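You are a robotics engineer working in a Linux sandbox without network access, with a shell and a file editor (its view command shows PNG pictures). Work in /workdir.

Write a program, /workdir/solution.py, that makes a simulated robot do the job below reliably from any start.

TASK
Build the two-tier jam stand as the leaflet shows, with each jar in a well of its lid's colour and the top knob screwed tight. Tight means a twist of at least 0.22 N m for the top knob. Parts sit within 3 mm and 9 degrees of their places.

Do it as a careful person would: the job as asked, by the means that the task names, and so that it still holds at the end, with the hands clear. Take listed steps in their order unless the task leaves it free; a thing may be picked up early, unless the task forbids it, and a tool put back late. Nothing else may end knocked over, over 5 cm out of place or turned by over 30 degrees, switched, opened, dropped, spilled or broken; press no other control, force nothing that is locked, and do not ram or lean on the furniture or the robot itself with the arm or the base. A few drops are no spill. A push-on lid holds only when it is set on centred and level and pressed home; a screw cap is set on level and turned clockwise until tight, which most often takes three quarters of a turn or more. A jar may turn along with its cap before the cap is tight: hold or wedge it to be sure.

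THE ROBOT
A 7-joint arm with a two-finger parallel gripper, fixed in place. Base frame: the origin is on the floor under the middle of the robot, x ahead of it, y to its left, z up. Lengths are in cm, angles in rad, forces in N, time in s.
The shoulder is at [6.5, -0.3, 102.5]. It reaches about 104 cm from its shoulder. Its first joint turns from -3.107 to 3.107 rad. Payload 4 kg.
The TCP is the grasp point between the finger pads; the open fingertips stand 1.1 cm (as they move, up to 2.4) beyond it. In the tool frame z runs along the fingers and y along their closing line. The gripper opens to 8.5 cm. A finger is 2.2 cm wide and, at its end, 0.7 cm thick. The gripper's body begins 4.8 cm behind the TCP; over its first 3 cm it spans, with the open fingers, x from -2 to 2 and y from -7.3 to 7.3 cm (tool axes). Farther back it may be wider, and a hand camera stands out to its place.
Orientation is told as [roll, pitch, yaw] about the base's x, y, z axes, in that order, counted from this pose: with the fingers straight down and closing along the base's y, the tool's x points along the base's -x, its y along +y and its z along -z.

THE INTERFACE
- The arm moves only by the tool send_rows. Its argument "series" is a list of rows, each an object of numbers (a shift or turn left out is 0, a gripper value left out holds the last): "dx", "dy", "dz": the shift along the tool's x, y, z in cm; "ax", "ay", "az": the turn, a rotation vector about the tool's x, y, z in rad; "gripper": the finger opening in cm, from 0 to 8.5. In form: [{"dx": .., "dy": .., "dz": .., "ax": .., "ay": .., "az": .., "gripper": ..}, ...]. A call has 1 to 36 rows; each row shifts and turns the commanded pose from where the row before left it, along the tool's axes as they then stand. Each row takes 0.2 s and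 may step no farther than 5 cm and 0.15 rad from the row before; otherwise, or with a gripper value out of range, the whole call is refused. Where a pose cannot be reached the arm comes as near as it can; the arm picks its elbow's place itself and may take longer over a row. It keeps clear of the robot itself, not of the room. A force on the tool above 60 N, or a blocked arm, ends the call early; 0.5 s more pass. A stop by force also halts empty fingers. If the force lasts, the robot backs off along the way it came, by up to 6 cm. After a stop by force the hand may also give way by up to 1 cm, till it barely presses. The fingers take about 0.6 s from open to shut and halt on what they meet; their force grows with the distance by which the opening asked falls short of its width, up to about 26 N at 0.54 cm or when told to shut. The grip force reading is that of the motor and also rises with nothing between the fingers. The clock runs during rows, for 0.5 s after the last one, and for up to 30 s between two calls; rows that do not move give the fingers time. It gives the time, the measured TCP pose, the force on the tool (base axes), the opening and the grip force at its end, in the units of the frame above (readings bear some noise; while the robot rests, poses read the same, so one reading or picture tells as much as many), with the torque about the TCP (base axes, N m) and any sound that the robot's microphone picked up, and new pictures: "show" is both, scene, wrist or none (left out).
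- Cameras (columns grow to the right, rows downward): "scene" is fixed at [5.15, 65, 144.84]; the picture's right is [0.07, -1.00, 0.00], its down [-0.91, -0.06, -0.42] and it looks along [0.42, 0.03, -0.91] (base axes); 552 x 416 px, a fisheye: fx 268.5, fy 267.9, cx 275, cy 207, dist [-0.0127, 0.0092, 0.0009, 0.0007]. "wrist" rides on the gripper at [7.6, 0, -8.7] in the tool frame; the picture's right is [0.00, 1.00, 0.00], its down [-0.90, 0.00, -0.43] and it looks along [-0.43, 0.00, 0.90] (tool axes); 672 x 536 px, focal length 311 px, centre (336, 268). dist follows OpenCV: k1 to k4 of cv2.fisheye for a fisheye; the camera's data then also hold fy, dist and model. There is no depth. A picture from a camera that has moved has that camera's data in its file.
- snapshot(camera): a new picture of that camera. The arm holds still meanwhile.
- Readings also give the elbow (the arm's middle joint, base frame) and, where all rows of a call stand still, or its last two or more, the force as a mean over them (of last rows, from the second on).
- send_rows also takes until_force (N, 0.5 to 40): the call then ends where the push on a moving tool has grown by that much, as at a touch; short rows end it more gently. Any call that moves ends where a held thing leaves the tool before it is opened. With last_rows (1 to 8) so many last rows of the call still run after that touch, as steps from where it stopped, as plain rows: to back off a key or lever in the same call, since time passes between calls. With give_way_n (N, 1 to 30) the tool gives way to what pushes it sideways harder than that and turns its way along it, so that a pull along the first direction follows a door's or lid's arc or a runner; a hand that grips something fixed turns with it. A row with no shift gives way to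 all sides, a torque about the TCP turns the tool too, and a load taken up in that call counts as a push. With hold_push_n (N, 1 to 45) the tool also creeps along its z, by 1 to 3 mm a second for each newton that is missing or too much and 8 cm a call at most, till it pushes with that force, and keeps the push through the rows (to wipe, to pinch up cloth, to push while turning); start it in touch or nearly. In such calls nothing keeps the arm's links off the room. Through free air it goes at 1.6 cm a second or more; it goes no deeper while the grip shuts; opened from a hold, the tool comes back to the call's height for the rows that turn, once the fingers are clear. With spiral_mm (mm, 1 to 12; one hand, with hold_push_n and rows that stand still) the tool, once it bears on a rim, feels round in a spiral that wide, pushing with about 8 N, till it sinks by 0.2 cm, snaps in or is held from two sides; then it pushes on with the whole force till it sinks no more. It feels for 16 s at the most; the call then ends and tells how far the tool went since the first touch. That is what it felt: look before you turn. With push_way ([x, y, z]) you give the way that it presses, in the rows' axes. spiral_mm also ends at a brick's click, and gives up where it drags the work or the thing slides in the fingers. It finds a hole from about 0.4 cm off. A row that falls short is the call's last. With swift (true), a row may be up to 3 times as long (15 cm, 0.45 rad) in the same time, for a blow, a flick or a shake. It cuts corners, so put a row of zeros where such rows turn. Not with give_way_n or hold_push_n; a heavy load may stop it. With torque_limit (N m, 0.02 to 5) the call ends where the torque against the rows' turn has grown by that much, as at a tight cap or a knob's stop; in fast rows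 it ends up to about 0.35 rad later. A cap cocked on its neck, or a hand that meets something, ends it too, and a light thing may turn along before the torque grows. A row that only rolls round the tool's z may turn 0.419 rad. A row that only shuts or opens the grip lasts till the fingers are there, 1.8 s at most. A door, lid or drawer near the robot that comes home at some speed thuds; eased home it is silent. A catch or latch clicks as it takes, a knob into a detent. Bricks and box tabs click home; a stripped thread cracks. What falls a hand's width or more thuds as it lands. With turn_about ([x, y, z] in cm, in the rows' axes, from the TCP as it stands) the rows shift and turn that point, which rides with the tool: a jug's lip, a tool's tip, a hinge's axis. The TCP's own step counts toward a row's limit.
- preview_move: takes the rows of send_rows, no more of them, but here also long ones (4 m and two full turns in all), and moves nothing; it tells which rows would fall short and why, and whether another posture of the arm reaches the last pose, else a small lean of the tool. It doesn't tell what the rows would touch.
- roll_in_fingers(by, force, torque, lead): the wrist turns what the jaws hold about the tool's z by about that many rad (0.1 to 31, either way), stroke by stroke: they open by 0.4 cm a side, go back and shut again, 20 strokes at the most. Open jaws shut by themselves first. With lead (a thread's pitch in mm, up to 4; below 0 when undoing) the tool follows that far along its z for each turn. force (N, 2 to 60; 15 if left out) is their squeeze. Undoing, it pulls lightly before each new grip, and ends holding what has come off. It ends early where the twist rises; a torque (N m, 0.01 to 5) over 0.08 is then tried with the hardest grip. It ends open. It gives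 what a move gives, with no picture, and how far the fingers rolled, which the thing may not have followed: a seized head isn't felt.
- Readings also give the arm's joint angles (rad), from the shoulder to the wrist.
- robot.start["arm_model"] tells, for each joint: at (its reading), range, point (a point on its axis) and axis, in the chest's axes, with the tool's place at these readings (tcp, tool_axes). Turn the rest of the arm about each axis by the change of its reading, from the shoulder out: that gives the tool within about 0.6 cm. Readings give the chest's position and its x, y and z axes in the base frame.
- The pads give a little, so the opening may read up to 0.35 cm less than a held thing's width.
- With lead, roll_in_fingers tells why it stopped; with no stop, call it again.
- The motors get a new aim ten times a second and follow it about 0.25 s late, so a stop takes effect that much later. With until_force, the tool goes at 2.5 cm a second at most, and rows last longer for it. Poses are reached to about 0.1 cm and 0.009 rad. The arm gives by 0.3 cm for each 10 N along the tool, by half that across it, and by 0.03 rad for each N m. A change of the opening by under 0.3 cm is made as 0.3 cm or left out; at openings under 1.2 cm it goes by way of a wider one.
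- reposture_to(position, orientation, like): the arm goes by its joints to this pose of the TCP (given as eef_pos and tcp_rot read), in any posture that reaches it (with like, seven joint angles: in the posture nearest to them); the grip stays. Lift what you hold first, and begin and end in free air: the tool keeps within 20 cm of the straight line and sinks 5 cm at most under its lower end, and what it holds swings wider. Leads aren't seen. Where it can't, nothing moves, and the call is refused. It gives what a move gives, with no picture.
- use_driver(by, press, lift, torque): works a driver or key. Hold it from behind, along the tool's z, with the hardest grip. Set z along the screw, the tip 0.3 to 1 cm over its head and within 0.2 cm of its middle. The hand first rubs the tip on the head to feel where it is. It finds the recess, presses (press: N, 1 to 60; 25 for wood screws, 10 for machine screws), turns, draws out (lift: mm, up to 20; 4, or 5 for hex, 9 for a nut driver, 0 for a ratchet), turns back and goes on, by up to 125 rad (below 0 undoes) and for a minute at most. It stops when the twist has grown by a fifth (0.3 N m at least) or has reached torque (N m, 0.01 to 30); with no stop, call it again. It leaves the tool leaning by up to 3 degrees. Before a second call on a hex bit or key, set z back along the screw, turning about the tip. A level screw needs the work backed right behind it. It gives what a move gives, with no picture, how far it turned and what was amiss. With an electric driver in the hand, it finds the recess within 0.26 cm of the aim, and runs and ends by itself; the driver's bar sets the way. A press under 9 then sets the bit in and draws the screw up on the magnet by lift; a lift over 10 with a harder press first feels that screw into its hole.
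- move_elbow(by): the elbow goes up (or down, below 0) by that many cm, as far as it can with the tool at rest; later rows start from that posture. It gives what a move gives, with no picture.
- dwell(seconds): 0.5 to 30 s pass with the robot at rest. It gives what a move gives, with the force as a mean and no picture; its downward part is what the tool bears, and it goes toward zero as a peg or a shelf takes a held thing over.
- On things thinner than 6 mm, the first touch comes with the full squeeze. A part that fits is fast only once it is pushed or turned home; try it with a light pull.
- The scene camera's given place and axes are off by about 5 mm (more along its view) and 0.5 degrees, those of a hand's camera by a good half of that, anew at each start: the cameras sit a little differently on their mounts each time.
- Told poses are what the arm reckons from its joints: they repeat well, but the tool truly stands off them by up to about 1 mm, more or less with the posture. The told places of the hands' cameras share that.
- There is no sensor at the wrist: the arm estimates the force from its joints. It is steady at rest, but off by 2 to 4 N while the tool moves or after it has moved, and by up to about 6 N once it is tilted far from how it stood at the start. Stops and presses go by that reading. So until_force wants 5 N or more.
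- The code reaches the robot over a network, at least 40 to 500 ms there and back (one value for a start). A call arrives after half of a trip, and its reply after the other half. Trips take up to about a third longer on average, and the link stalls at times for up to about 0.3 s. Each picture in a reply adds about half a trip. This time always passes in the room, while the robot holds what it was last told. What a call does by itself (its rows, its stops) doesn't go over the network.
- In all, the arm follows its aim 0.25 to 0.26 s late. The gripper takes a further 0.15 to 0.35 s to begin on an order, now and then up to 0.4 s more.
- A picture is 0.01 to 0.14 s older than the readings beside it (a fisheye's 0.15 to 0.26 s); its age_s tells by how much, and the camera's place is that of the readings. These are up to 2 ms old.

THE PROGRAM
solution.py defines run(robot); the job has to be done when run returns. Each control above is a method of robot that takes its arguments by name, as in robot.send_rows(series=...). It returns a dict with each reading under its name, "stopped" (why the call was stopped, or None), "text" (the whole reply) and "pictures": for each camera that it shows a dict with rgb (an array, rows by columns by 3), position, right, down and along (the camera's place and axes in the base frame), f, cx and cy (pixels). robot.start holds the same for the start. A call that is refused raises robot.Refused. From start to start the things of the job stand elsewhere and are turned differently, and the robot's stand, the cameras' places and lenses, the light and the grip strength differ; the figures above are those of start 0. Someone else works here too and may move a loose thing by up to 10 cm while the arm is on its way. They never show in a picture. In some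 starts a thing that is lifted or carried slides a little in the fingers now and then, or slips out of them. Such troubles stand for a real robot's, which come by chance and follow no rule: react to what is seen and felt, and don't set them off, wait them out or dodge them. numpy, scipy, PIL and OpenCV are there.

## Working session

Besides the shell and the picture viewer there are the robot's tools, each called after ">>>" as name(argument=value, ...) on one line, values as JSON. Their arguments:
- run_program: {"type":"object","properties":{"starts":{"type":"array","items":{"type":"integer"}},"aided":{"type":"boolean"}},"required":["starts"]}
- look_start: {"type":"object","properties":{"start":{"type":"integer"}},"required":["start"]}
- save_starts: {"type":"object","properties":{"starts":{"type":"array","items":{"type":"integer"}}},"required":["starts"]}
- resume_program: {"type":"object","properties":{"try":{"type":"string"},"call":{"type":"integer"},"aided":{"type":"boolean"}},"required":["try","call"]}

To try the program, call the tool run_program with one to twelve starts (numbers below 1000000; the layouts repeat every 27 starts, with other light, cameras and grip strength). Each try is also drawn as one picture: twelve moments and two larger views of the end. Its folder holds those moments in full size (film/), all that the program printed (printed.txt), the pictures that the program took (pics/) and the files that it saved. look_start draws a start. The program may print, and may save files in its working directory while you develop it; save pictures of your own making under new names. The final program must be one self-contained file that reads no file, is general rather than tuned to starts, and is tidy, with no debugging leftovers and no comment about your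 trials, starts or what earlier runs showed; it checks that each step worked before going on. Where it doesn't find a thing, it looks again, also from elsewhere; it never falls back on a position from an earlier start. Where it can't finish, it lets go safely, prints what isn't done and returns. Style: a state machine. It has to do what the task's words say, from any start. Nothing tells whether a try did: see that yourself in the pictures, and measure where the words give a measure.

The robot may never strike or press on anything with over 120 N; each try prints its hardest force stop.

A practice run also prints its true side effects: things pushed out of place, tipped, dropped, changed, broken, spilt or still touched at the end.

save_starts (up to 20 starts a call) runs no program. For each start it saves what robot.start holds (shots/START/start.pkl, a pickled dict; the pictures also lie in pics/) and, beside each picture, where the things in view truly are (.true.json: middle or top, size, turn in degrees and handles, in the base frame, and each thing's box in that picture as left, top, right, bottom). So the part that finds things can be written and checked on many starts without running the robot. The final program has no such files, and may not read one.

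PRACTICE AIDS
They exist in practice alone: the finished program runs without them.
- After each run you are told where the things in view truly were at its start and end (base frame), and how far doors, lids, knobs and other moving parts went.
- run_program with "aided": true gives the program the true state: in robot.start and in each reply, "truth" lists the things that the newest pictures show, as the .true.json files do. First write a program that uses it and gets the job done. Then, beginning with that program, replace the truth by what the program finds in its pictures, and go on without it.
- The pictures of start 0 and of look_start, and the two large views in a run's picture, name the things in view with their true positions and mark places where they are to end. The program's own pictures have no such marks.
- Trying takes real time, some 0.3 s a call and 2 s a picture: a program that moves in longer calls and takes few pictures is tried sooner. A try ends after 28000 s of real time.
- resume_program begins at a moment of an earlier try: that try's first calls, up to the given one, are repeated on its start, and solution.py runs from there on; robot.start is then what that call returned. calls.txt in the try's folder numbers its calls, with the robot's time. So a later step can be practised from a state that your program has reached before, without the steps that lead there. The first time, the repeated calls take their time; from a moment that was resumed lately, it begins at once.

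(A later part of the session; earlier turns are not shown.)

```bash
cd /workdir && cat src/f_arm.py; sed -n 1,200p runs/026_start7/log.txt | cut -c1-220 | tail -90
```

```text
# ---------------------------------------------------------------- moving the arm

class Halted(Exception):
    """A move did not go as it should: the hand met something, lost its load or found no way."""


class Arm:
    """Moves the hand through poses, and keeps track of the pose that the robot was last told."""
    MOST_ROWS = 36

    def __init__(self, robot):
        self.robot, self.reply = robot, robot.start
        self.point, self.axes = tool_pose(robot.start)
        self.doubt = 1.0

    @property
    def pose(self):
        facing = azimuth(self.point)
        heading = facing + wrap(np.arctan2(self.axes[0, 1], -self.axes[1, 1]) - facing)
        return np.array([*self.point, heading, np.arctan2(self.axes[2, 0], -self.axes[2, 2])])

    @property
    def joints(self):
        return np.array(self.reply["joint angles"], float)

    @property
    def width(self):
        return float(self.reply["grip_width"])

    def read(self, reply, astray=False):
        """Takes in a reply; after a move that ended astray, the measured pose counts for more."""
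        self.reply = reply
        point, axes = tool_pose(reply)
        turn = rotvec(axes @ self.axes.T)
        astray = astray or np.linalg.norm(point - self.point) > 0.4 or np.linalg.norm(turn) > 0.04
        share = 1.0 if astray else self.doubt
        self.point, self.axes = self.point + share * (point - self.point), rot(share * turn) @ self.axes
        self.doubt = 1.0 if astray else max(share / (1 + share), 0.2)

    def send(self, poses, **options):
        """Goes through these poses, one for each row, and gives the reason if it was stopped."""
        for first in range(0, len(poses), self.MOST_ROWS):
            rows, point, axes = [], self.point, self.axes
            for pose in poses[first:first + self.MOST_ROWS]:
                step = np.append((pose[:3] - point) @ axes, rotvec(axes.T @ axes_at(pose)))
                rows.append(dict(zip(("dx", "dy", "dz", "ax", "ay", "az"), step.tolist())))
                point, axes = pose[:3], axes_at(pose)
            reply = self.robot.send_rows(series=rows, **options)
            self.point, self.axes = point, axes
            self.read(reply, bool(reply["stopped"]))
            if reply["stopped"] or np.linalg.norm(self.point - point) > 1.5:
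                return reply["stopped"] or "a pose was out of reach"
        return None

    def follow(self, route, step=3.3):
        """Goes through free air along a route, easing into and out of each leg."""
        corners, legs = [self.pose, *route], []
        for a, b in zip(corners, corners[1:]):
            if span(a, b) > 0.02:
                shares = (1 - np.cos(np.linspace(0, np.pi, int(1.6 * span(a, b) / step) + 3))) / 2
                legs.extend(a + np.outer(shares[1:], b - a))
        stop = self.send(legs)
        if stop:
            raise Halted(stop)

    def feel_down(self, end, marks=(), force=8.0):
        """Goes down to a pose, slowly near the marked heights, and tells whether it touched something."""
        start, heights = self.pose, [self.point[2]]
        while heights[-1] > end[2]:
            slow = any(-0.5 < heights[-1] - mark < 0.7 for mark in (*marks, end[2]))
            heights.append(max(heights[-1] - (0.2 if slow else 0.5), end[2]))
        return bool(self.send([at_pose(end if i else start, z) for i, z in enumerate(heights)][1:], until_force=force))

    def grip(self, opening):
        """Opens or shuts the fingers and gives the opening that they reach."""
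        for _ in range(3):
            self.read(self.robot.send_rows(series=[{"gripper": float(opening)}]))
            if not opening or abs(self.width - opening) < 0.4:
                break
        return self.width

    def reposture(self, pose, joints):
        """Goes to a pose in the posture nearest to these joint angles, or else as the arm is."""
        angles = Rotation.from_matrix(axes_at(pose) @ FINGERS_DOWN).as_euler("xyz")
        try:
            reply = self.robot.reposture_to(position=pose[:3].tolist(), orientation=angles.tolist(),
                                            like=joints.tolist())
        except self.robot.Refused:
            return self.follow(arc(self.pose, pose))
        self.point, self.axes = pose[:3].copy(), axes_at(pose)
        self.read(reply, bool(reply["stopped"]))
        if reply["stopped"]:
            raise Halted(reply["stopped"])

    def picture(self):
        self.reply = self.robot.send_rows(series=[{}], show="wrist")
        return self.reply
    thing err[-0.05, -0.14, 0.0] tilt 0/0.0 score 0.87
GRASP #69 t170.3 pose[40.12, 46.32, 83.44, 0.94, 0.3] q[0.9, 0.7, -0.0, 1.7, 0.0, 0.5, -0.0]
    width 4.16
    gripped err[-0.13, -0.05, 0.01] tilt 0/0.0 25.6
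CARRY #74 t180.7 pose[40.08, 46.22, 78.83, 0.94, 0.3] q[0.9, 0.8, -0.0, 1.7, 0.0, 0.4, -0.0]
    carried err[-0.04, -0.07, -0.04] tilt 0/0.2 4.16 [0.1, 0.1, -1.0]
ALIGN #75 t183.7 pose[33.87, 55.75, 79.57, 1.11, 0.3] q[1.1, 0.8, -0.0, 1.5, 0.1, 0.5, -0.0]
  pic 22
    load err[0.02, -0.07, -0.0] tilt 0/0.2 False sup 0.85 cov 0.48 slid 0.05
LOWER #77 t186.2 pose[33.84, 55.75, 79.55, 1.11, 0.3] q[1.1, 0.8, -0.0, 1.5, 0.1, 0.5, -0.0]
    lowered err[0.01, -0.09, 0.06] tilt 0/0.2 above goal 0.06 [-0.1, 0.7, 0.7]
RELEASE #79 t189.2 pose[33.84, 55.75, 77.88, 1.11, 0.3] q[1.1, 0.8, -0.0, 1.5, 0.1, 0.5, -0.0]
CHECK #81 t192.2 pose[33.84, 55.75, 82.19, 1.11, 0.3] q[1.1, 0.8, -0.0, 1.5, 0.1, 0.6, -0.0]
  pic 23
CHOOSE #82 t193.0 pose[33.84, 55.75, 82.19, 1.11, 0.3] q[1.1, 0.8, -0.0, 1.5, 0.1, 0.6, -0.0]
  JOB foot ASIDE from[55.9, 51.9, 74.0] lean 0.0>0.0 score 0.51 to[48.4, 44.4, 74.0] grip h0.40 t0.93 cpu 0.8
APPROACH #82 t193.0 pose[33.84, 55.75, 82.19, 1.11, 0.3] q[1.1, 0.8, -0.0, 1.5, 0.1, 0.6, -0.0]
  pic 24
    stand True foot sup 0.81 cov 0.71 err[-0.02, -0.15, 0.0] tilt 0/0.0 dyaw 3.0
  pic 25
    stand True foot sup 0.78 cov 0.75 err[-0.02, -0.15, 0.0] tilt 0/0.0 dyaw 3.0
    thing err[-0.02, -0.15, 0.0] tilt 0/0.0 dyaw 3.0 score 0.51
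GRASP #88 t208.0 pose[55.51, 50.93, 98.92, 1.2, 0.93] q[0.2, 0.7, -0.7, 1.6, -0.4, 0.2, 1.0]
    width 1.0
    gripped err[-0.02, -0.09, 0.22] tilt 0/0.8 dyaw 0.4 25.4
CARRY #93 t221.6 pose[55.39, 51.0, 83.01, 1.21, 0.92] q[0.1, 1.1, -0.8, 1.7, -0.3, -0.2, 1.2]
    carried err[-0.21, -0.37, 0.76] tilt 1/0.1 dyaw 0.5 1.0 [-1.8, 0.3, -15.8]
LOWER #94 t224.4 pose[47.88, 43.6, 83.93, 1.07, 0.93] q[0.0, 1.1, -0.9, 2.1, -0.3, -0.6, 1.1]
    #96 send_rows t227.5 pos[47.97, 43.51, 84.05] F[-3.1, -2.1, -7.3] M[0.24, 0.0, -0.34] w1.0 q[0.0, 1.1, -0.9, 2.1, -0.3, -0.6, 1.1] stopped in row 5: the force on the tool changed by as much as was asked; the commande
    lowered err[-0.19, -0.35, 1.33] tilt 0/0.3 dyaw 0.6 above goal 1.33 [-0.5, 1.0, -15.8]
CARRY #97 t228.6 pose[47.81, 43.52, 84.09, 1.07, 0.94] q[0.0, 1.1, -0.9, 2.1, -0.3, -0.6, 1.1]
    carried err[-0.36, -0.3, 1.37] tilt 0/0.3 dyaw -0.9 1.0 [0.4, 0.6, -8.8]
LOWER #98 t231.3 pose[47.82, 43.62, 84.14, 0.82, 0.93] q[0.2, 1.0, -0.9, 2.2, -0.5, -0.9, 1.0]
    #100 send_rows t233.7 pos[47.69, 43.66, 84.12] F[0.6, -2.3, -4.1] M[0.1, -0.07, 0.0] w1.0 q[0.2, 1.0, -0.9, 2.2, -0.5, -0.9, 1.0] stopped in row 3: the force on the tool changed by as much as was asked; the commanded
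    #103 send_rows t238.1 pos[47.7, 43.72, 84.23] F[-1.7, 0.1, -5.2] M[0.19, 0.0, -0.52] w1.0 q[0.1, 1.0, -0.9, 2.2, -0.4, -0.9, 1.0] stopped in row 5: the force on the tool changed by as much as was asked; the commanded
    #106 send_rows t243.1 pos[47.67, 43.71, 84.26] F[-4.2, -3.3, -5.2] M[0.06, -0.08, -0.29] w1.0 q[0.3, 1.0, -0.9, 2.2, -0.6, -1.0, 0.9] stopped in row 5: the force on the tool changed by as much as was asked; the comma
    #109 send_rows t247.6 pos[47.81, 43.77, 84.3] F[-2.4, 0.0, -5.3] M[0.25, 0.1, -0.34] w1.0 q[0.2, 1.0, -0.9, 2.2, -0.5, -0.9, 0.9] stopped in row 5: the force on the tool changed by as much as was asked; the commanded
    #112 send_rows t251.2 pos[47.66, 43.53, 84.31] F[-0.2, 0.2, -0.8] M[0.02, 0.41, -0.29] w1.0 q[0.2, 1.0, -0.9, 2.2, -0.5, -0.9, 0.9] stopped in row 4: the force on the tool changed by as much as was asked; the command
    #115 send_rows t255.3 pos[47.67, 43.97, 84.34] F[-1.3, 0.6, -4.1] M[0.3, -0.12, -0.32] w1.0 q[0.2, 1.0, -0.9, 2.2, -0.5, -0.9, 0.9] stopped in row 6: the force on the tool changed by as much as was asked; the command
    #118 send_rows t258.9 pos[47.47, 43.55, 84.37] F[-2.6, 0.4, -2.8] M[0.42, 0.06, -0.29] w1.0 q[0.2, 1.0, -0.9, 2.2, -0.5, -0.9, 0.9] stopped in row 4: the force on the tool changed by as much as was asked; the command
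    #121 send_rows t263.8 pos[47.81, 43.68, 84.51] F[-1.5, -0.2, -4.2] M[0.31, -0.06, -0.28] w1.0 q[0.1, 1.0, -0.9, 2.1, -0.3, -0.7, 1.0] stopped in row 4: the force on the tool changed by as much as was asked; the comma
    #124 send_rows t270.0 pos[47.55, 43.76, 84.63] F[-2.5, -3.0, -4.0] M[0.27, 0.02, -0.01] w1.0 q[0.4, 1.0, -0.8, 2.1, -0.7, -1.1, 0.8] stopped in row 4: the force on the tool changed by as much as was asked; the comman
    lowered err[-0.32, -0.29, 1.9] tilt 0/0.2 dyaw 0.3 above goal 1.90 [0.4, -0.3, -13.6]
CARRY #125 t271.1 pose[47.53, 43.77, 84.67, 0.65, 0.93] q[0.4, 1.0, -0.8, 2.1, -0.7, -1.0, 0.8]
    carried err[-0.34, -0.32, 1.92] tilt 0/0.9 dyaw 8.9 1.12 [-0.6, 3.3, 2.6]
LOWER #126 t273.4 pose[47.63, 43.84, 84.68, 0.8, 0.95] q[0.2, 1.0, -0.8, 2.2, -0.5, -0.9, 0.9]
    #128 send_rows t275.9 pos[47.64, 43.83, 84.65] F[-3.8, 0.1, 0.2] M[0.27, 0.02, -0.42] w1.12 q[0.2, 1.0, -0.8, 2.2, -0.5, -0.9, 0.9] stopped in row 3: the force on the tool changed by as much as was asked; the command
    #131 send_rows t280.4 pos[47.84, 43.72, 84.75] F[-1.7, 1.7, -3.1] M[0.31, -0.14, -0.51] w1.0 q[0.2, 1.0, -0.8, 2.1, -0.4, -0.8, 0.9] stopped in row 4: the force on the tool changed by as much as was asked; the comman
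    #134 send_rows t285.2 pos[47.54, 43.77, 84.84] F[-2.9, -4.3, -5.1] M[0.1, 0.05, -0.08] w1.0 q[0.3, 0.9, -0.8, 2.2, -0.6, -0.9, 0.8] stopped in row 4: the force on the tool changed by as much as was asked; the command
    #137 send_rows t289.4 pos[47.78, 43.65, 84.93] F[-4.5, -2.3, -5.1] M[0.07, 0.06, -0.33] w1.0 q[0.3, 0.9, -0.8, 2.2, -0.5, -0.9, 0.8] stopped in row 4: the force on the tool changed by as much as was asked; the comman
    #140 send_rows t293.1 pos[47.54, 43.67, 84.95] F[-2.4, -4.5, -6.4] M[0.3, -0.07, -0.32] w1.0 q[0.3, 0.9, -0.8, 2.2, -0.5, -0.9, 0.8] stopped in row 4: the force on the tool changed by as much as was asked; the comman
    #143 send_rows t296.8 pos[47.66, 43.91, 85.03] F[-4.6, -3.4, -5.8] M[0.35, -0.14, -0.27] w1.0 q[0.3, 0.9, -0.8, 2.2, -0.4, -0.9, 0.8] stopped in row 4: the force on the tool changed by as much as was asked; the comma
    #146 send_rows t300.6 pos[47.64, 43.49, 85.15] F[-3.7, -1.7, -6.9] M[0.12, 0.15, -0.31] w1.0 q[0.3, 0.9, -0.8, 2.2, -0.5, -0.9, 0.8] stopped in row 4: the force on the tool changed by as much as was asked; the comman
    #149 send_rows t305.4 pos[47.8, 43.64, 85.36] F[-2.3, -2.8, -5.9] M[0.39, 0.08, -0.26] w1.0 q[0.2, 0.9, -0.8, 2.1, -0.3, -0.7, 0.8] stopped in row 4: the force on the tool changed by as much as was asked; the command
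    #152 send_rows t311.4 pos[47.58, 43.79, 85.53] F[-3.0, -2.6, -4.7] M[0.02, -0.04, -0.07] w1.0 q[0.4, 0.9, -0.7, 2.1, -0.6, -1.0, 0.7] stopped in row 4: the force on the tool changed by as much as was asked; the comma
    lowered err[-0.28, -0.24, 2.84] tilt 0/0.2 dyaw -0.6 above goal 2.84 [-0.1, 0.9, -14.1]
CARRY #153 t312.5 pose[47.57, 43.72, 85.61, 0.65, 0.93] q[0.4, 0.9, -0.7, 2.1, -0.7, -0.9, 0.7]
    truth of load err[-0.28, -0.24, 2.84] tilt 0/0.2 dyaw -0.6 load at [48.4, 44.4, 76.8]
RECOVER #153 t312.5 pose[47.57, 43.72, 85.61, 0.65, 0.93] q[0.4, 0.9, -0.7, 2.1, -0.7, -0.9, 0.7]
CARRY #154 t313.9 pose[47.55, 43.77, 85.59, 0.65, 0.93] q[0.4, 0.9, -0.7, 2.1, -0.7, -0.9, 0.7]
    truth of load err[-0.3, -0.29, 2.82] tilt 0/0.0 dyaw 0.4 load at [48.4, 44.4, 76.8]
RECOVER #154 t313.9 pose[47.55, 43.77, 85.59, 0.65, 0.93] q[0.4, 0.9, -0.7, 2.1, -0.7, -0.9, 0.7]
CARRY #155 t315.2 pose[47.56, 43.76, 85.58, 0.65, 0.93] q[0.4, 0.9, -0.7, 2.1, -0.7, -0.9, 0.7]
    truth of load err[-0.28, -0.3, 2.79] tilt 0/0.1 dyaw 0.5 load at [48.4, 44.4, 76.8]
RECOVER #155 t315.2 pose[47.56, 43.76, 85.58, 0.65, 0.93] q[0.4, 0.9, -0.7, 2.1, -0.7, -0.9, 0.7]
CARRY #156 t316.5 pose[47.56, 43.77, 85.57, 0.65, 0.93] q[0.4, 0.9, -0.7, 2.1, -0.7, -0.9, 0.7]
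    truth of load err[-0.28, -0.29, 2.79] tilt 0/0.1 dyaw 0.4 load at [48.4, 44.4, 76.8]
RECOVER #156 t316.5 pose[47.56, 43.77, 85.57, 0.65, 0.93] q[0.4, 0.9, -0.7, 2.1, -0.7, -0.9, 0.7]
CARRY #157 t317.9 pose[47.56, 43.77, 85.57, 0.65, 0.93] q[0.4, 0.9, -0.7, 2.1, -0.7, -0.9, 0.7]
    truth of load err[-0.28, -0.29, 2.79] tilt 0/0.1 dyaw 0.4 load at [48.4, 44.4, 76.8]
RECOVER #157 t317.9 pose[47.56, 43.77, 85.57, 0.65, 0.93] q[0.4, 0.9, -0.7, 2.1, -0.7, -0.9, 0.7]
CARRY #158 t319.2 pose[47.57, 43.77, 85.57, 0.65, 0.93] q[0.4, 0.9, -0.7, 2.1, -0.7, -0.9, 0.7]
    truth of load err[-0.28, -0.29, 2.79] tilt 0/0.1 dyaw 0.4 load at [48.4, 44.4, 76.8]
RECOVER #158 t319.2 pose[47.57, 43.77, 85.57, 0.65, 0.93] q[0.4, 0.9, -0.7, 2.1, -0.7, -0.9, 0.7]
CARRY #159 t320.5 pose[47.57, 43.77, 85.56, 0.65, 0.93] q[0.4, 0.9, -0.7, 2.1, -0.7, -0.9, 0.7]
    truth of load err[-0.28, -0.29, 2.79] tilt 0/0.2 dyaw 0.5 load at [48.4, 44.4, 76.8]
RECOVER #159 t320.5 pose[47.57, 43.77, 85.56, 0.65, 0.93] q[0.4, 0.9, -0.7, 2.1, -0.7, -0.9, 0.7]
CARRY #160 t321.8 pose[47.57, 43.77, 85.56, 0.65, 0.93] q[0.4, 0.9, -0.7, 2.1, -0.7, -0.9, 0.7]
    truth of load err[-0.28, -0.29, 2.79] tilt 0/0.2 dyaw 0.5 load at [48.4, 44.4, 76.8]
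RECOVER #160 t321.8 pose[47.57, 43.77, 85.56, 0.65, 0.93] q[0.4, 0.9, -0.7, 2.1, -0.7, -0.9, 0.7]
CARRY #161 t323.0 pose[47.57, 43.77, 85.56, 0.65, 0.93] q[0.4, 0.9, -0.7, 2.1, -0.7, -0.9, 0.7]
    truth of load err[-0.28, -0.29, 2.79] tilt 0/0.2 dyaw 0.5 load at [48.4, 44.4, 76.8]
RECOVER #161 t323.0 pose[47.57, 43.77, 85.56, 0.65, 0.93] q[0.4, 0.9, -0.7, 2.1, -0.7, -0.9, 0.7]
CARRY #162 t324.3 pose[47.57, 43.77, 85.56, 0.65, 0.93] q[0.4, 0.9, -0.7, 2.1, -0.7, -0.9, 0.7]
    truth of load err[-0.28, -0.29, 2.79] tilt 0/0.2 dyaw 0.5 load at [48.4, 44.4, 76.8]
RECOVER #162 t324.3 pose[47.57, 43.77, 85.56, 0.65, 0.93] q[0.4, 0.9, -0.7, 2.1, -0.7, -0.9, 0.7]
CARRY #163 t325.6 pose[47.57, 43.77, 85.56, 0.65, 0.93] q[0.4, 0.9, -0.7, 2.1, -0.7, -0.9, 0.7]
GIVE_UP #163 t325.6 pose[47.57, 43.77, 85.56, 0.65, 0.93] q[0.4, 0.9, -0.7, 2.1, -0.7, -0.9, 0.7]
    #164 send_rows t327.9 pos[47.57, 43.77, 85.55] F[-1.1, -3.6, -5.2] M[0.17, 0.16, 0.13] w1.0 q[0.4, 0.9, -0.7, 2.1, -0.6, -1.0, 0.7] stopped in row 4: the force on the tool changed by as much as was asked; the command
END real 567 cpu 37 {'survey': 1, 'choose': 5, 'study': 1, 'approach': 4, 'grasp': 4, 'carry': 6, 'align': 3, 'lower': 6, 'release': 3, 'check': 3, 'recover': 10, 'give_up': 1}
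```

```bash
cd /workdir && grep -n "stopped" runs/026_start14/log.txt | head -5 | cut -c1-600; grep -n -B12 -A6 -m1 "stopped" runs/026_start14/log.txt | cut -c1-200;  echo ======; grep -n -B25 -A40 -m1 "stopped" runs/026_start12/log.txt | cut -c1-200
```

```text
57:    #58 send_rows t145.9 pos[41.08, 49.74, 84.24] F[-0.5, -1.8, -7.0] M[0.22, 0.1, 0.02] w1.01 q[0.7, 0.9, -0.6, 2.1, 2.4, 1.0, -2.5] stopped in row 3: the force on the tool changed by as much as was asked; the commanded pose now lies on the row's line, as far along as the tool got [] 
62:    #62 send_rows t150.8 pos[41.11, 49.8, 84.42] F[-0.4, -0.6, -7.8] M[-0.1, 0.08, -0.11] w1.01 q[0.7, 0.9, -0.6, 2.1, 2.4, 1.0, -2.5] stopped in row 3: the force on the tool changed by as much as was asked; the commanded pose now lies on the row's line, as far along as the tool got [] 
63:    #65 send_rows t155.0 pos[41.08, 50.08, 84.74] F[0.5, -1.2, -5.9] M[0.4, 0.21, 0.13] w1.01 q[0.6, 0.9, -0.6, 2.1, 2.5, 1.0, -2.5] stopped in row 4: the force on the tool changed by as much as was asked; the commanded pose now lies on the row's line, as far along as the tool got [] 
64:    #68 send_rows t159.7 pos[41.14, 49.94, 85.16] F[-0.7, -0.6, -5.6] M[0.45, -0.23, 0.3] w1.01 q[0.8, 0.9, -0.6, 2.1, 2.3, 1.0, -2.5] stopped in row 4: the force on the tool changed by as much as was asked; the commanded pose now lies on the row's line, as far along as the tool got [] 
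65:    #71 send_rows t163.6 pos[41.32, 49.83, 85.46] F[0.2, 1.7, -5.4] M[0.09, 0.03, -0.44] w1.01 q[0.7, 0.9, -0.6, 2.1, 2.4, 1.0, -2.5] stopped in row 4: the force on the tool changed by as much as was asked; the commanded pose now lies on the row's line, as far along as the tool got [] 
45-APPROACH #44 t111.2 pose[63.89, 27.97, 81.49, 0.45, 0.15] q[0.5, 0.9, 0.1, 1.2, -0.1, 0.9, 0.1]
46-  pic 16
47-    stand True foot sup 0.80 cov 0.78 err[-0.03, 0.04, 0.0] tilt 0/0.0 dyaw 1.5
48-  pic 17
49-    stand True foot sup 0.82 cov 0.79 err[-0.03, 0.04, 0.0] tilt 0/0.0 dyaw 1.5
50-    thing err[-0.03, 0.04, 0.0] tilt 0/0.0 dyaw 1.5 score 0.50
51-GRASP #50 t128.1 pose[48.34, 52.87, 98.91, 0.55, 0.93] q[0.7, 0.6, -0.5, 1.7, 1.7, 0.7, -1.9]
52-    width 1.01
53-    gripped err[0.04, 0.02, 0.04] tilt 0/0.8 dyaw 1.1 24.1
54-CARRY #55 t141.3 pose[48.28, 52.9, 82.93, 0.55, 0.92] q[0.7, 0.9, -0.5, 1.8, 2.2, 0.9, -2.4]
55-    carried err[-1.15, -0.93, 1.0] tilt 0/0.4 dyaw 0.9 1.01 [2.3, 4.2, -13.0]
56-LOWER #56 t143.8 pose[41.08, 49.74, 83.89, 0.69, 0.92] q[0.7, 0.9, -0.6, 2.1, 2.4, 0.9, -2.5]
57:    #58 send_rows t145.9 pos[41.08, 49.74, 84.24] F[-0.5, -1.8, -7.0] M[0.22, 0.1, 0.02] w1.01 q[0.7, 0.9, -0.6, 2.1, 2.4, 1.0, -2.5] stopped in row 3: the force on the tool changed by as much as w
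58-    lowered err[-1.2, -0.94, 1.49] tilt 0/0.3 dyaw 0.9 above goal 1.49 [1.1, -0.9, -13.4]
59-CARRY #59 t146.9 pose[41.04, 49.74, 84.37, 0.69, 0.93] q[0.7, 0.9, -0.6, 2.1, 2.4, 1.0, -2.5]
60-    carried err[-1.19, -0.93, 1.55] tilt 0/0.5 dyaw 1.0 1.01 [-1.1, -5.0, -4.6]
61-LOWER #60 t148.7 pose[41.06, 49.74, 84.42, 0.69, 0.94] q[0.7, 0.9, -0.6, 2.1, 2.4, 1.0, -2.5]
62-    #62 send_rows t150.8 pos[41.11, 49.8, 84.42] F[-0.4, -0.6, -7.8] M[-0.1, 0.08, -0.11] w1.01 q[0.7, 0.9, -0.6, 2.1, 2.4, 1.0, -2.5] stopped in row 3: the force on the tool changed by as much as 
63-    #65 send_rows t155.0 pos[41.08, 50.08, 84.74] F[0.5, -1.2, -5.9] M[0.4, 0.21, 0.13] w1.01 q[0.6, 0.9, -0.6, 2.1, 2.5, 1.0, -2.5] stopped in row 4: the force on the tool changed by as much as wa
======
86-    stand True foot sup 0.27 cov 0.64 err[-0.49, -0.17, 0.0] tilt 0/0.0 dyaw 0.0
87-  pic 25
88-    stand True foot sup 0.29 cov 0.84 err[-0.49, -0.17, 0.0] tilt 0/0.0 dyaw 0.0
89-  pic 26
90-    stand True foot sup 0.09 cov 0.64 err[-0.49, -0.17, 0.0] tilt 0/0.0 dyaw 0.0
91-    foot err[-0.43, -0.2, 0.0] tilt 0/0.0 dyaw 26.0
92-CHOOSE #89 t209.2 pose[54.68, 22.99, 96.98, 1.24, 0.93] q[-0.8, 1.2, -1.6, 1.9, 1.0, 0.5, 0.3]
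93-  JOB black sleeve  from[46.4, 66.2, 74.0] lean 0.0>0.0 score 0.83 to[57.4, 30.5, 76.0] grip h0.80 t0.93 cpu 1.0
94-APPROACH #89 t209.2 pose[54.68, 22.99, 96.98, 1.24, 0.93] q[-0.8, 1.2, -1.6, 1.9, 1.0, 0.5, 0.3]
95-  pic 27
96-    stand None foot sup 0.00 cov 0.00 err[-0.43, -0.2, 0.0] tilt 0/0.0 dyaw 26.0
97-  pic 28
98-    stand None foot sup 0.00 cov 0.00 err[-0.43, -0.2, 0.0] tilt 0/0.0 dyaw 26.0
99-    thing err[0.08, -0.08, 0.0] tilt 0/0.0 score 0.82
100-GRASP #95 t225.0 pose[46.61, 65.23, 83.32, 1.81, 0.93] q[0.4, 1.3, -0.9, 1.1, -0.1, 0.5, 1.3]
101-    width 2.48
102-    gripped err[0.05, -0.05, -0.04] tilt 0/0.0 38.7
103-CARRY #100 t234.2 pose[46.63, 65.18, 77.66, 1.81, 0.93] q[0.4, 1.4, -0.9, 1.1, -0.1, 0.5, 1.4]
104-    carried err[-0.04, -0.05, 0.03] tilt 0/0.1 2.48 [-0.8, 0.1, -0.4]
105-ALIGN #102 t245.4 pose[56.1, 25.47, 98.11, 1.32, 0.93] q[-0.6, 0.9, -1.1, 1.8, -0.2, 0.5, 1.3]
106-  pic 29
107-    load err[0.01, -0.05, 0.02] tilt 0/0.2 False sup 0.69 cov 0.66 slid 0.08
108-    stand True foot sup 0.14 cov 0.48 err[-0.43, -0.2, 0.0] tilt 0/0.0 dyaw 26.0
109-    post err[-0.46, -0.09, 0.0] tilt 0/0.0 dyaw 26.0 sup 0.16 cov 0.48
110-LOWER #104 t248.5 pose[57.03, 29.61, 98.06, 1.32, 0.93] q[-0.5, 0.9, -1.1, 1.7, -0.2, 0.4, 1.3]
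111:    #106 send_rows t252.7 pos[57.14, 29.59, 94.47] F[1.6, -0.2, 0.5] M[0.31, -0.01, 0.13] w2.48 q[-0.5, 0.9, -1.1, 1.8, -0.1, 0.3, 1.3] stopped in row 12: the force on the tool changed by as much 
112-    lowered err[0.01, -0.11, -0.03] tilt 1/0.4 above goal 19.47 [-0.7, 0.2, -2.2]
113-CARRY #108 t255.4 pose[57.1, 29.58, 98.1, 1.33, 0.93] q[-0.5, 0.9, -1.1, 1.7, -0.2, 0.4, 1.3]
114-    carried err[0.02, -0.1, 0.05] tilt 0/0.2 2.48 [0.8, 0.6, -0.4]
115-ALIGN #109 t258.2 pose[54.76, 26.06, 98.08, 1.06, 0.93] q[-0.6, 0.7, -1.2, 2.0, -0.2, 0.1, 1.1]
116-  pic 30
117-    load err[0.01, -0.07, 0.08] tilt 0/0.2 False sup 0.69 cov 0.66 slid 0.04
118-    stand True foot sup 0.12 cov 0.49 err[-0.46, -0.09, 0.0] tilt 0/0.0 dyaw 26.0
119-    post err[-0.37, 0.08, 0.0] tilt 0/0.0 dyaw 26.0 sup 0.22 cov 0.48
120-LOWER #111 t261.3 pose[56.89, 29.92, 98.03, 1.06, 0.93] q[-0.5, 0.7, -1.1, 1.9, -0.3, 0.1, 1.1]
121-    lowered err[0.02, -0.09, 0.04] tilt 0/0.5 above goal 0.14 [5.5, -1.6, 1.7]
122-RELEASE #113 t271.7 pose[56.95, 29.9, 78.68, 1.06, 0.93] q[-0.4, 1.2, -0.9, 2.0, -0.1, -0.3, 1.3]
123-CHECK #115 t277.4 pose[56.97, 29.89, 98.09, 1.06, 0.93] q[-0.5, 0.7, -1.1, 1.9, -0.2, 0.1, 1.1]
124-  pic 31
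125-    confirms True black sleeve err[-0.37, -0.02, 0.0] tilt 0/0.0 sup 0.20 cov 0.61
126-CHOOSE #116 t278.2 pose[56.97, 29.89, 98.09, 1.06, 0.93] q[-0.5, 0.7, -1.1, 1.9, -0.2, 0.1, 1.1]
127-  JOB large tier  from[62.2, 55.4, 74.0] lean 0.0>0.0 score 0.72 to[57.4, 30.8, 78.0] grip h-0.86 t0.93 cpu 1.0
128-APPROACH #116 t278.2 pose[56.97, 29.89, 98.09, 1.06, 0.93] q[-0.5, 0.7, -1.1, 1.9, -0.2, 0.1, 1.1]
129-  pic 32
130-    stand None foot sup 0.00 cov 0.00 err[-0.37, 0.08, 0.0] tilt 0/0.0 dyaw 26.0
131-  pic 33
132-    stand None foot sup 0.10 cov 0.04 err[-0.37, 0.08, 0.0] tilt 0/0.0 dyaw 26.0
133-    thing err[-0.0, -0.06, 0.0] tilt 0/0.0 dyaw -0.3 score 0.72
134-GRASP #122 t296.9 pose[61.13, 55.57, 83.31, -0.08, 0.93] q[1.3, 1.2, 0.5, 1.0, 0.6, 0.7, -1.6]
135-    width 2.48
136-    gripped err[-0.0, 0.02, -0.02] tilt 0/0.1 dyaw -0.3 38.2
137-CARRY #127 t305.7 pose[61.15, 55.52, 78.4, -0.08, 0.93] q[1.3, 1.3, 0.5, 1.0, 0.6, 0.7, -1.7]
138-    carried err[0.02, -0.03, 0.05] tilt 0/0.2 dyaw 0.1 2.48 [-0.7, 1.4, -2.7]
139-ALIGN #128 t313.7 pose[38.77, 37.85, 98.73, -0.84, 0.93] q[1.6, 0.9, 0.6, 1.2, 0.4, 1.5, -2.0]
140-  pic 34
141-    load err[-0.06, -0.03, 0.1] tilt 0/0.1 dyaw -0.0 False sup 0.70 cov 0.55 slid 0.10
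142-    stand False foot sup 0.09 cov 0.39 err[-0.37, 0.08, 0.0] tilt 0/0.0 dyaw 26.0
143-    find_stand True err[12.38, 10.19, 0.0] tilt 0/0.0 dyaw -16.0
144-CARRY #129 t314.5 pose[38.77, 37.85, 98.73, -0.84, 0.93] q[1.6, 0.9, 0.6, 1.2, 0.4, 1.5, -2.0]
145-    truth of load err[-0.06, -0.03, 0.1] tilt 0/0.1 dyaw -0.0 load at [39.4, 37.1, 95.5]
146-RECOVER #129 t314.5 pose[38.77, 37.85, 98.73, -0.84, 0.93] q[1.6, 0.9, 0.6, 1.2, 0.4, 1.5, -2.0]
147-CARRY #131 t317.2 pose[38.8, 37.84, 100.24, -0.84, 0.93] q[1.6, 0.9, 0.6, 1.2, 0.4, 1.5, -2.0]
148-    truth of load err[-0.04, 0.04, 0.07] tilt 0/0.1 dyaw 0.1 load at [39.5, 37.0, 97.0]
149-RECOVER #131 t317.2 pose[38.8, 37.84, 100.24, -0.84, 0.93] q[1.6, 0.9, 0.6, 1.2, 0.4, 1.5, -2.0]
150-CARRY #133 t319.6 pose[38.83, 37.82, 101.75, -0.84, 0.93] q[1.6, 0.8, 0.6, 1.2, 0.4, 1.6, -2.0]
151-    truth of load err[-0.1, -0.04, 0.02] tilt 0/0.1 dyaw 0.1 load at [39.5, 37.1, 98.5]
```

```bash
cd /workdir && grep -c "force on the tool changed" runs/02[3-6]*/log.txt; grep -h "TWIST\|FINAL\|^END" runs/026_start{8,9,10,11,13}/log.txt | cut -c1-330
```

```text
runs/023_start0/log.txt:0
runs/023_start2/log.txt:0
runs/024_start0/log.txt:0
runs/024_start2/log.txt:0
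runs/025_start3/log.txt:3
runs/025_start4/log.txt:3
runs/025_start5/log.txt:2
runs/025_start6/log.txt:2
runs/026_start10/log.txt:2
runs/026_start11/log.txt:2
runs/026_start12/log.txt:2
runs/026_start13/log.txt:2
runs/026_start14/log.txt:11
runs/026_start7/log.txt:20
runs/026_start8/log.txt:2
runs/026_start9/log.txt:2
FINAL jar offsets [0.04, 0.06, 0.06, 0.06, 0.08, 0.1, 0.11, 0.11, 0.11, 0.13, 0.13, 0.15] tilts 0
TWIST free back [(0.017, 0.24), (0.039, 0.17), (0.061, 0.2), (0.079, 0.2)]
TWIST free on [(0.061, 0.13), (0.044, 0.07), (0.026, 0.12), (0.002, 0.14)]
TWIST undo [(0.012, 0.16), (0.028, 0.16), (0.044, -0.11), (0.058, -0.13), (0.07, -0.11), (0.083, -0.1), (0.094, -0.1), (0.11, 0.01), (0.124, -0.13), (0.138, -0.12)]
TWIST on [(0.14, 0.24), (0.128, 0.4), (0.115, 0.29), (0.099, 0.4), (0.086, 0.43), (0.073, 0.31), (0.054, 0.26), (0.046, 0.4), (0.028, 0.55), (0.011, 0.43), (0.0, 0.25), (-0.017, 0.59), (-0.036, 0.24), (-0.047, 0.22)]
END real 3865 cpu 117 {'survey': 1, 'choose': 40, 'study': 2, 'approach': 23, 'grasp': 22, 'carry': 22, 'align': 21, 'lower': 22, 'release': 21, 'check': 21, 'inspect': 3, 'thread': 1, 'tighten': 12}
FINAL jar offsets [0.06, 0.06, 0.06, 0.08, 0.08, 0.1, 0.11, 0.12, 0.12, 0.13, 0.15, 0.18] tilts 0
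TWIST free back [(0.018, -0.12), (0.036, -0.13), (0.058, -0.08), (0.076, 0.01)]
TWIST free on [(0.058, 0.08), (0.041, 0.12), (0.023, -0.07), (0.0, -0.05)]
TWIST undo [(0.004, -0.21), (0.02, -0.45), (0.034, -0.36), (0.048, -0.49), (0.067, -0.3), (0.078, -0.41), (0.097, -0.31), (0.107, -0.44), (0.126, -0.46), (0.141, -0.37)]
TWIST on [(0.137, 0.11), (0.125, 0.09), (0.111, 0.13), (0.098, 0.12), (0.083, 0.34), (0.07, 0.28), (0.053, 0.33), (0.043, 0.19), (0.025, 0.18), (0.011, 0.29), (-0.001, 0.15), (-0.017, 0.12), (-0.033, 0.37), (-0.05, 0.39)]
END real 3730 cpu 118 {'survey': 1, 'choose': 38, 'study': 1, 'approach': 22, 'grasp': 21, 'carry': 21, 'align': 21, 'lower': 21, 'release': 20, 'check': 20, 'inspect': 3, 'thread': 1, 'tighten': 12}
FINAL jar offsets [0.01, 0.02, 0.07, 0.09, 0.09, 0.09, 0.12, 0.14, 0.14, 0.14, 0.18, 0.21] tilts 0
TWIST free back [(0.017, -0.08), (0.04, -0.04), (0.057, -0.06), (0.082, -0.09)]
TWIST free on [(0.064, -0.09), (0.04, -0.12), (0.023, -0.14), (0.005, -0.14)]
TWIST undo [(0.005, -0.49), (0.019, -0.38), (0.033, -0.59), (0.054, -0.53), (0.068, -0.27), (0.082, -0.46), (0.096, -0.37), (0.113, -0.42), (0.127, -0.47), (0.145, -0.43)]
TWIST on [(0.143, -0.11), (0.131, 0.15), (0.115, 0.16), (0.101, 0.03), (0.08, 0.1), (0.064, 0.18), (0.05, 0.08), (0.033, 0.02), (0.021, -0.14), (0.005, 0.08), (-0.011, 0.0), (-0.025, -0.09), (-0.038, 0.08), (-0.051, 0.22)]
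END real 3956 cpu 121 {'survey': 1, 'choose': 39, 'study': 1, 'approach': 21, 'grasp': 20, 'carry': 20, 'align': 20, 'lower': 20, 'release': 19, 'check': 19, 'inspect': 3, 'thread': 1, 'tighten': 14}
FINAL jar offsets [0.05, 0.05, 0.05, 0.06, 0.07, 0.08, 0.08, 0.1, 0.1, 0.1, 0.14, 0.17] tilts 0
TWIST free back [(0.018, -0.02), (0.042, 0.15), (0.06, 0.12), (0.082, -0.07)]
TWIST free on [(0.065, 0.06), (0.042, 0.05), (0.025, 0.08), (0.0, 0.09)]
TWIST undo [(0.011, -0.12), (0.023, -0.2), (0.035, -0.26), (0.053, -0.15), (0.063, -0.2), (0.081, -0.24), (0.096, -0.3), (0.11, -0.27), (0.126, -0.33), (0.14, -0.18)]
TWIST on [(0.142, 0.25), (0.133, 0.49), (0.119, 0.68), (0.103, 0.61), (0.09, 0.6), (0.078, 0.68), (0.065, 0.69), (0.051, 0.76), (0.037, 0.68), (0.025, 0.61), (0.006, 0.73), (-0.007, 0.75), (-0.026, 0.68), (-0.035, 0.7)]
END real 3615 cpu 128 {'survey': 1, 'choose': 42, 'study': 3, 'approach': 25, 'grasp': 25, 'carry': 24, 'align': 23, 'lower': 24, 'release': 23, 'check': 23, 'find_stand': 1, 'inspect': 3, 'recover': 1, 'search': 1, 'thread': 1, 'tighten': 11}
FINAL jar offsets [0.01, 0.01, 0.02, 0.06, 0.08, 0.08, 0.09, 0.11, 0.14, 0.14, 0.16, 0.16] tilts 0
TWIST free back [(0.017, -0.06), (0.035, -0.1), (0.059, -0.06), (0.077, -0.12)]
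TWIST free on [(0.059, 0.0), (0.038, -0.17), (0.021, -0.04), (-0.002, 0.15)]
TWIST undo [(0.003, -0.06), (0.017, -0.19), (0.035, -0.26), (0.045, -0.21), (0.065, -0.2), (0.075, -0.22), (0.089, -0.23), (0.107, -0.33), (0.117, -0.27), (0.134, -0.43)]
TWIST on [(0.138, -0.03), (0.131, 0.35), (0.115, 0.36), (0.101, 0.26), (0.087, 0.46), (0.075, 0.55), (0.061, 0.5), (0.045, 0.53), (0.03, 0.59), (0.015, 0.53), (0.002, 0.52), (-0.014, 0.51), (-0.026, 0.49), (-0.047, 0.42)]
END real 3801 cpu 119 {'survey': 1, 'choose': 38, 'study': 1, 'approach': 22, 'grasp': 21, 'carry': 19, 'align': 19, 'lower': 19, 'release': 18, 'check': 18, 'recover': 2, 'search': 3, 'inspect': 3, 'thread': 1, 'tighten': 11}
```

```bash
cd /workdir && for s in 8 10 11 13 9; do cp -r runs/026_start$s keep/ ; done; cat dev/hook.py
```

```text
# ================================================================ development hook
import pickle as _pk, time as _tm
_TN={'jam stand foot':FOOT,'large tier':LARGE,'small tier':SMALL,'strawberry jam jar':RED,'marmalade jar':ORANGE,'grape jelly jar':PURPLE,'short black sleeve':BLACK,'long brass sleeve':BRASS,'green sleeve':GREEN,'thick washer':WASHER,'top knob':KNOB}
_LOG=open('log.txt','w'); _SNAP=[]; _B=[None]; _CALLS=[0]
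def _log(*a): print(*a,file=_LOG,flush=True)
def _r(x,n=2): return np.round(np.asarray(x,float),n).tolist()
def _truth(reply):
    T=reply.get('truth') or []; T=T['things'] if isinstance(T,dict) else T
    return [t for t in T if t['name'] in _TN]
def _err(thing,reply=None):
    T=[t for t in _truth(reply or _B[0].arm.reply) if _TN[t['name']]==thing.kind]
    if not T: return 'n/a'
    m=thing.middle; t=min(T,key=lambda t:np.linalg.norm(np.array(t['centre'])-m))
    s=f"err{_r(m-t['centre'])} tilt {t.get('tilt')}/{np.degrees(thing.lean):.1f}"
    if thing.radius>5: s+=f" dyaw {np.degrees(wrap(thing.yaw-np.radians(t['yaw']),np.pi/2)):.1f}"
    return s
def _dump(t): return t and (t.kind,t.origin.copy(),t.axes.copy(),float(t.score))
class _Robot:
    def __init__(s,r): s._r=r; s.start=r.start; s.Refused=r.Refused
    def __getattr__(s,name):
        def call(**k):
            try: rep=getattr(s._r,name)(**k)
            except s._r.Refused as e: _log('    REFUSED',name,str(e)[:200]); raise
            _CALLS[0]+=1
            if name=='roll_in_fingers' and rep['stopped']: _log('    TEXT',rep['text'][rep['text'].find('fingers rolled'):].replace('\n',' | '))
            extra=[l for l in rep['text'].split('\n') if any(w in l for w in('reach','sound','thud','click','crack','short'))]
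            if rep['stopped'] or extra or name=='roll_in_fingers': _log(f"    #{_CALLS[0]} {name} t{rep.get('time_s')} pos{rep['eef_pos']} F{rep['contact_force']} M{rep['moment']} w{rep['grip_width']} q{_r(rep['joint angles'],1)}",rep['stopped'],extra, rep['text'][rep['text'].find('fingers rolled'):][:34].replace('\n',' | ') if name=='roll_in_fingers' else '')
            return rep
        return call
def _wrap(cls,name,after):
    f=getattr(cls,name)
    def g(self,*a,**k):
        out=f(self,*a,**k); after(self,out,*a); return out
    setattr(cls,name,g)
def _pic(b,view):
    w=b.world; rep=dict(b.arm.reply); p=dict(rep['pictures']['wrist']); p['rgb']=cv2.imencode('.png',np.asarray(p['rgb'],np.uint8))[1]; rep['pictures']={'wrist':p}
    _SNAP.append(dict(reply=rep,offset=w.mount.offset.copy(),cast=w.mount.cast.copy(),stand=[_dump(t) for t in w.stand],guesses=[_dump(t) for t in w.guesses],held=_dump(w.held),leaflet=w.leaflet and dict(w.leaflet.__dict__),area=w.area,state=_STATE[0],job=b.job and _dump(b.job.thing)))
    _log(f'  pic {len(_SNAP)-1}',*(['ODD',_odd(rep)] if _odd(rep) else []))
_STATE=['']
_wrap(Builder,'picture',_pic)
_wrap(World,'refit_load',lambda w,o,v:_log('    load',_err(w.held),o,'sup %.2f cov %.2f'%(w.held.score,v.coverage(w.held)),'slid %.2f'%np.linalg.norm(_B[0].load.out_of(v.tcp,v.tool).origin-w.held.origin)))
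_wrap(World,'refit_knob',lambda w,o,v,k:_log('    knob z %.2f sup %.2f'%(k.origin[2],o)))
_wrap(World,'confirms',lambda w,o,v,t:_log('    confirms',o,t.kind,_err(t),'sup %.2f cov %.2f'%(v.support(t),v.coverage(t))))
_wrap(World,'find_stand',lambda w,o,v:_log('    find_stand',o,_err(w.stand[0])))
_wrap(World,'check_jars',lambda w,o,v:_log('    jars',[round(float(t.score),2) for t in w.stand if t.kind in JARS],'loose',[(t.kind,_r(t.origin),round(float(t.score),2)) for t in w.guesses if t.level>74.4]))
def _odd(rep): return [(_TN[t['name']],t['centre'],t.get('tilt')) for t in _truth(rep) if (t.get('tilt') or 0)>6]
_wrap(World,'refit_post',lambda w,o,v:_log('    post',_err(w.stand[0]),'sup %.2f cov %.2f'%(v.support(w.stand[0]),v.coverage(w.stand[0]))))
_wrap(World,'refit_tier',lambda w,o,v,t:_log('    tier',_err(t),'sup %.2f cov %.2f'%(v.support(t),v.coverage(t))))
_wrap(World,'stand_is_there',lambda w,o,v:_log('    stand',o,w.landmark(v).kind,'sup %.2f cov %.2f'%(v.support(w.landmark(v)),v.coverage(w.landmark(v))),_err(w.landmark(v))))
_wrap(World,'calibrate',lambda w,o,*a:_log('    mount',_r(w.mount.offset,4),'missing',dict(w.wanted()-Counter(t.kind for t in w.loose())),'low',[(t.kind,round(float(t.score),2)) for t in w.loose() if t.score<.55]))
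import io as _io
_SAVED={}; _RESUME=None; _ALL=Counter()
class _P(_pk.Pickler):
    def persistent_id(s,o): return o.__name__ if isinstance(o,type) and globals().get(o.__name__) is o and o is not Counter else None
class _U(_pk.Unpickler):
    def persistent_load(s,n): return globals()[n]
def _save(b,name):
    d={k:v for k,v in b.__dict__.items() if k not in('robot','arm','views','visits','plan')}; d['plan']=b.plan and tuple(b.plan); d['aim']=(b.arm.point,b.arm.axes)
    f=_io.BytesIO(); _P(f).dump(d); _SAVED[_CALLS[0],name]=f.getvalue()
def _restore(b,run,call,name):
    d=_U(_io.BytesIO(_pk.load(open(f'/workdir/runs/{run}/states.pkl','rb'))[call,name])).load()
    b.arm.point,b.arm.axes=d.pop('aim'); d['plan']=d['plan'] and Plan(*d['plan']); b.__dict__.update(d); _CALLS[0]=call
    Builder.survey=lambda b: State[name.upper()]
def _state(name):
    f=getattr(Builder,name)
    def g(b):
        _save(b,name); _STATE[0]=name; t0=_tm.process_time()
        if name=='recover' and b.load: _log('    truth of load',_err(b.load.out_of(*tool_pose(b.arm.reply))),'load at',_r(b.load.out_of(*tool_pose(b.arm.reply)).origin,1))
        _log(f"{name.upper()} #{_CALLS[0]} t{b.arm.reply.get('time_s')} pose{_r(b.arm.pose)} q{_r(b.arm.joints,1)}")
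        out=f(b); j=b.job
        if name=='choose' and j and out is State.APPROACH: _log(f"  JOB {j.kind} {'' if j.base else 'ASIDE'} from{_r(j.thing.origin,1)} lean {j.thing.lean:.1f}>{j.place.lean:.1f} score {j.thing.score:.2f} to{_r(j.goal().origin,1)} grip h{b.plan.grip[3]-azimuth(b.plan.grip):.2f} t{b.plan.grip[4]:.2f} cpu {_tm.process_time()-t0:.1f}")
        if name=='approach': _log('    thing',_err(j.thing),'score %.2f'%j.thing.score)
        if name=='study': _log('    foot',_err(b.world.stand[0]))
        if name=='grasp': _log('    width',b.arm.width)
        if name=='grasp' and b.load: _log('    gripped',_err(b.load.out_of(*tool_pose(b.arm.reply))),b.arm.reply['grip_force'])
        if name=='carry' and b.load: _log('    carried',_err(b.load.out_of(*tool_pose(b.arm.reply))),b.arm.width,b.arm.reply['contact_force'])
        if name=='lower' and b.load: _log('    lowered',_err(b.load.out_of(*tool_pose(b.arm.reply))),'above goal %.2f'%(b.load.out_of(*tool_pose(b.arm.reply)).origin[2]-j.goal().origin[2]),b.arm.reply['contact_force'])
        if name=='search': _log('    missing',dict(b.world.missing()),'FALLEN',[(t.kind,_r(t.middle,1),round(np.degrees(t.lean)),round(float(t.score),2)) for t in b.world.loose() if t.lean>.1 or t.level>74.4])
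        _ALL[name]+=1
        return out
    setattr(Builder,name,g)
for _s in State:
    if hasattr(Builder,_s.name.lower()): _state(_s.name.lower())
def _final(b):
    w,arm=b.world,b.arm
    if b.twists<2: return
    T={}
    for d in _SNAP[-3:]:
        for t in _truth(d['reply']): T[t['name'],tuple(np.round(np.array(t['centre'])/.5))]=t
    tiers={_TN[t['name']]:t for t in T.values() if _TN[t['name']] in TIERS}; out=[]
    for t in T.values():
        k=_TN[t['name']]; tier=tiers.get(SMALL if k==PURPLE else LARGE)
        if k in JARS and tier:
            c=np.array(tier['centre']); out.append(min(float(apart(t['centre'],c+spin(2,np.radians(tier['yaw']))@m)) for m,j in wells(_TN[tier['name']]) if j==k))
    _log('FINAL jar offsets',_r(sorted(out)),'tilts',max(t.get('tilt') or 0 for t in T.values()) if T else None)
    if not _MEASURE: return
    knob=w.on_stand(KNOB); b.job=Job(knob,knob,w.stand[0]); pose=b.job.grips([azimuth(knob.origin)+.5],[0.0])[0]
    b.swing(perch(pose)); b.go(raised(pose,2.5)); arm.follow([pose])
    def turn(n,a,tag):
        r=[]
        for _ in range(n):
            rep=b.robot.send_rows(series=[{'az':a},{},{},{}]); r.append((round(float(wrap(rep['tcp_rot'][2]-y0)),3),rep['moment'][2]))
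        _log('TWIST',tag,r)
    y0=arm.reply['tcp_rot'][2]
    turn(4,-.02,'free back'); turn(4,.02,'free on'); b.robot.send_rows(series=[{'gripper':0.0}]); turn(10,-.015,'undo'); turn(14,.015,'on'); b.robot.send_rows(series=[{'gripper':5.0}]); b.robot.send_rows(series=[{'dz':-3}]*3)
_MEASURE=True
def run(robot):
    b=_B[0]=Builder(_Robot(robot)); t0=_tm.time()
    if _RESUME: _restore(b,*_RESUME)
    try: b.work(); _final(b)
    finally:
        _pk.dump(_SAVED,open('states.pkl','wb'))
        _log('END real',round(_tm.time()-t0),'cpu',round(_tm.process_time()),dict(_ALL)); [_pk.dump(_SNAP[i:i+20],open(f'snaps{i//20:03}.pkl','wb')) for i in range(0,len(_SNAP),20)]
        print('end',{k:v for k,v in _ALL.items() if k in('search','study','grasp','lower','recover','tighten','inspect','find_stand')})
```

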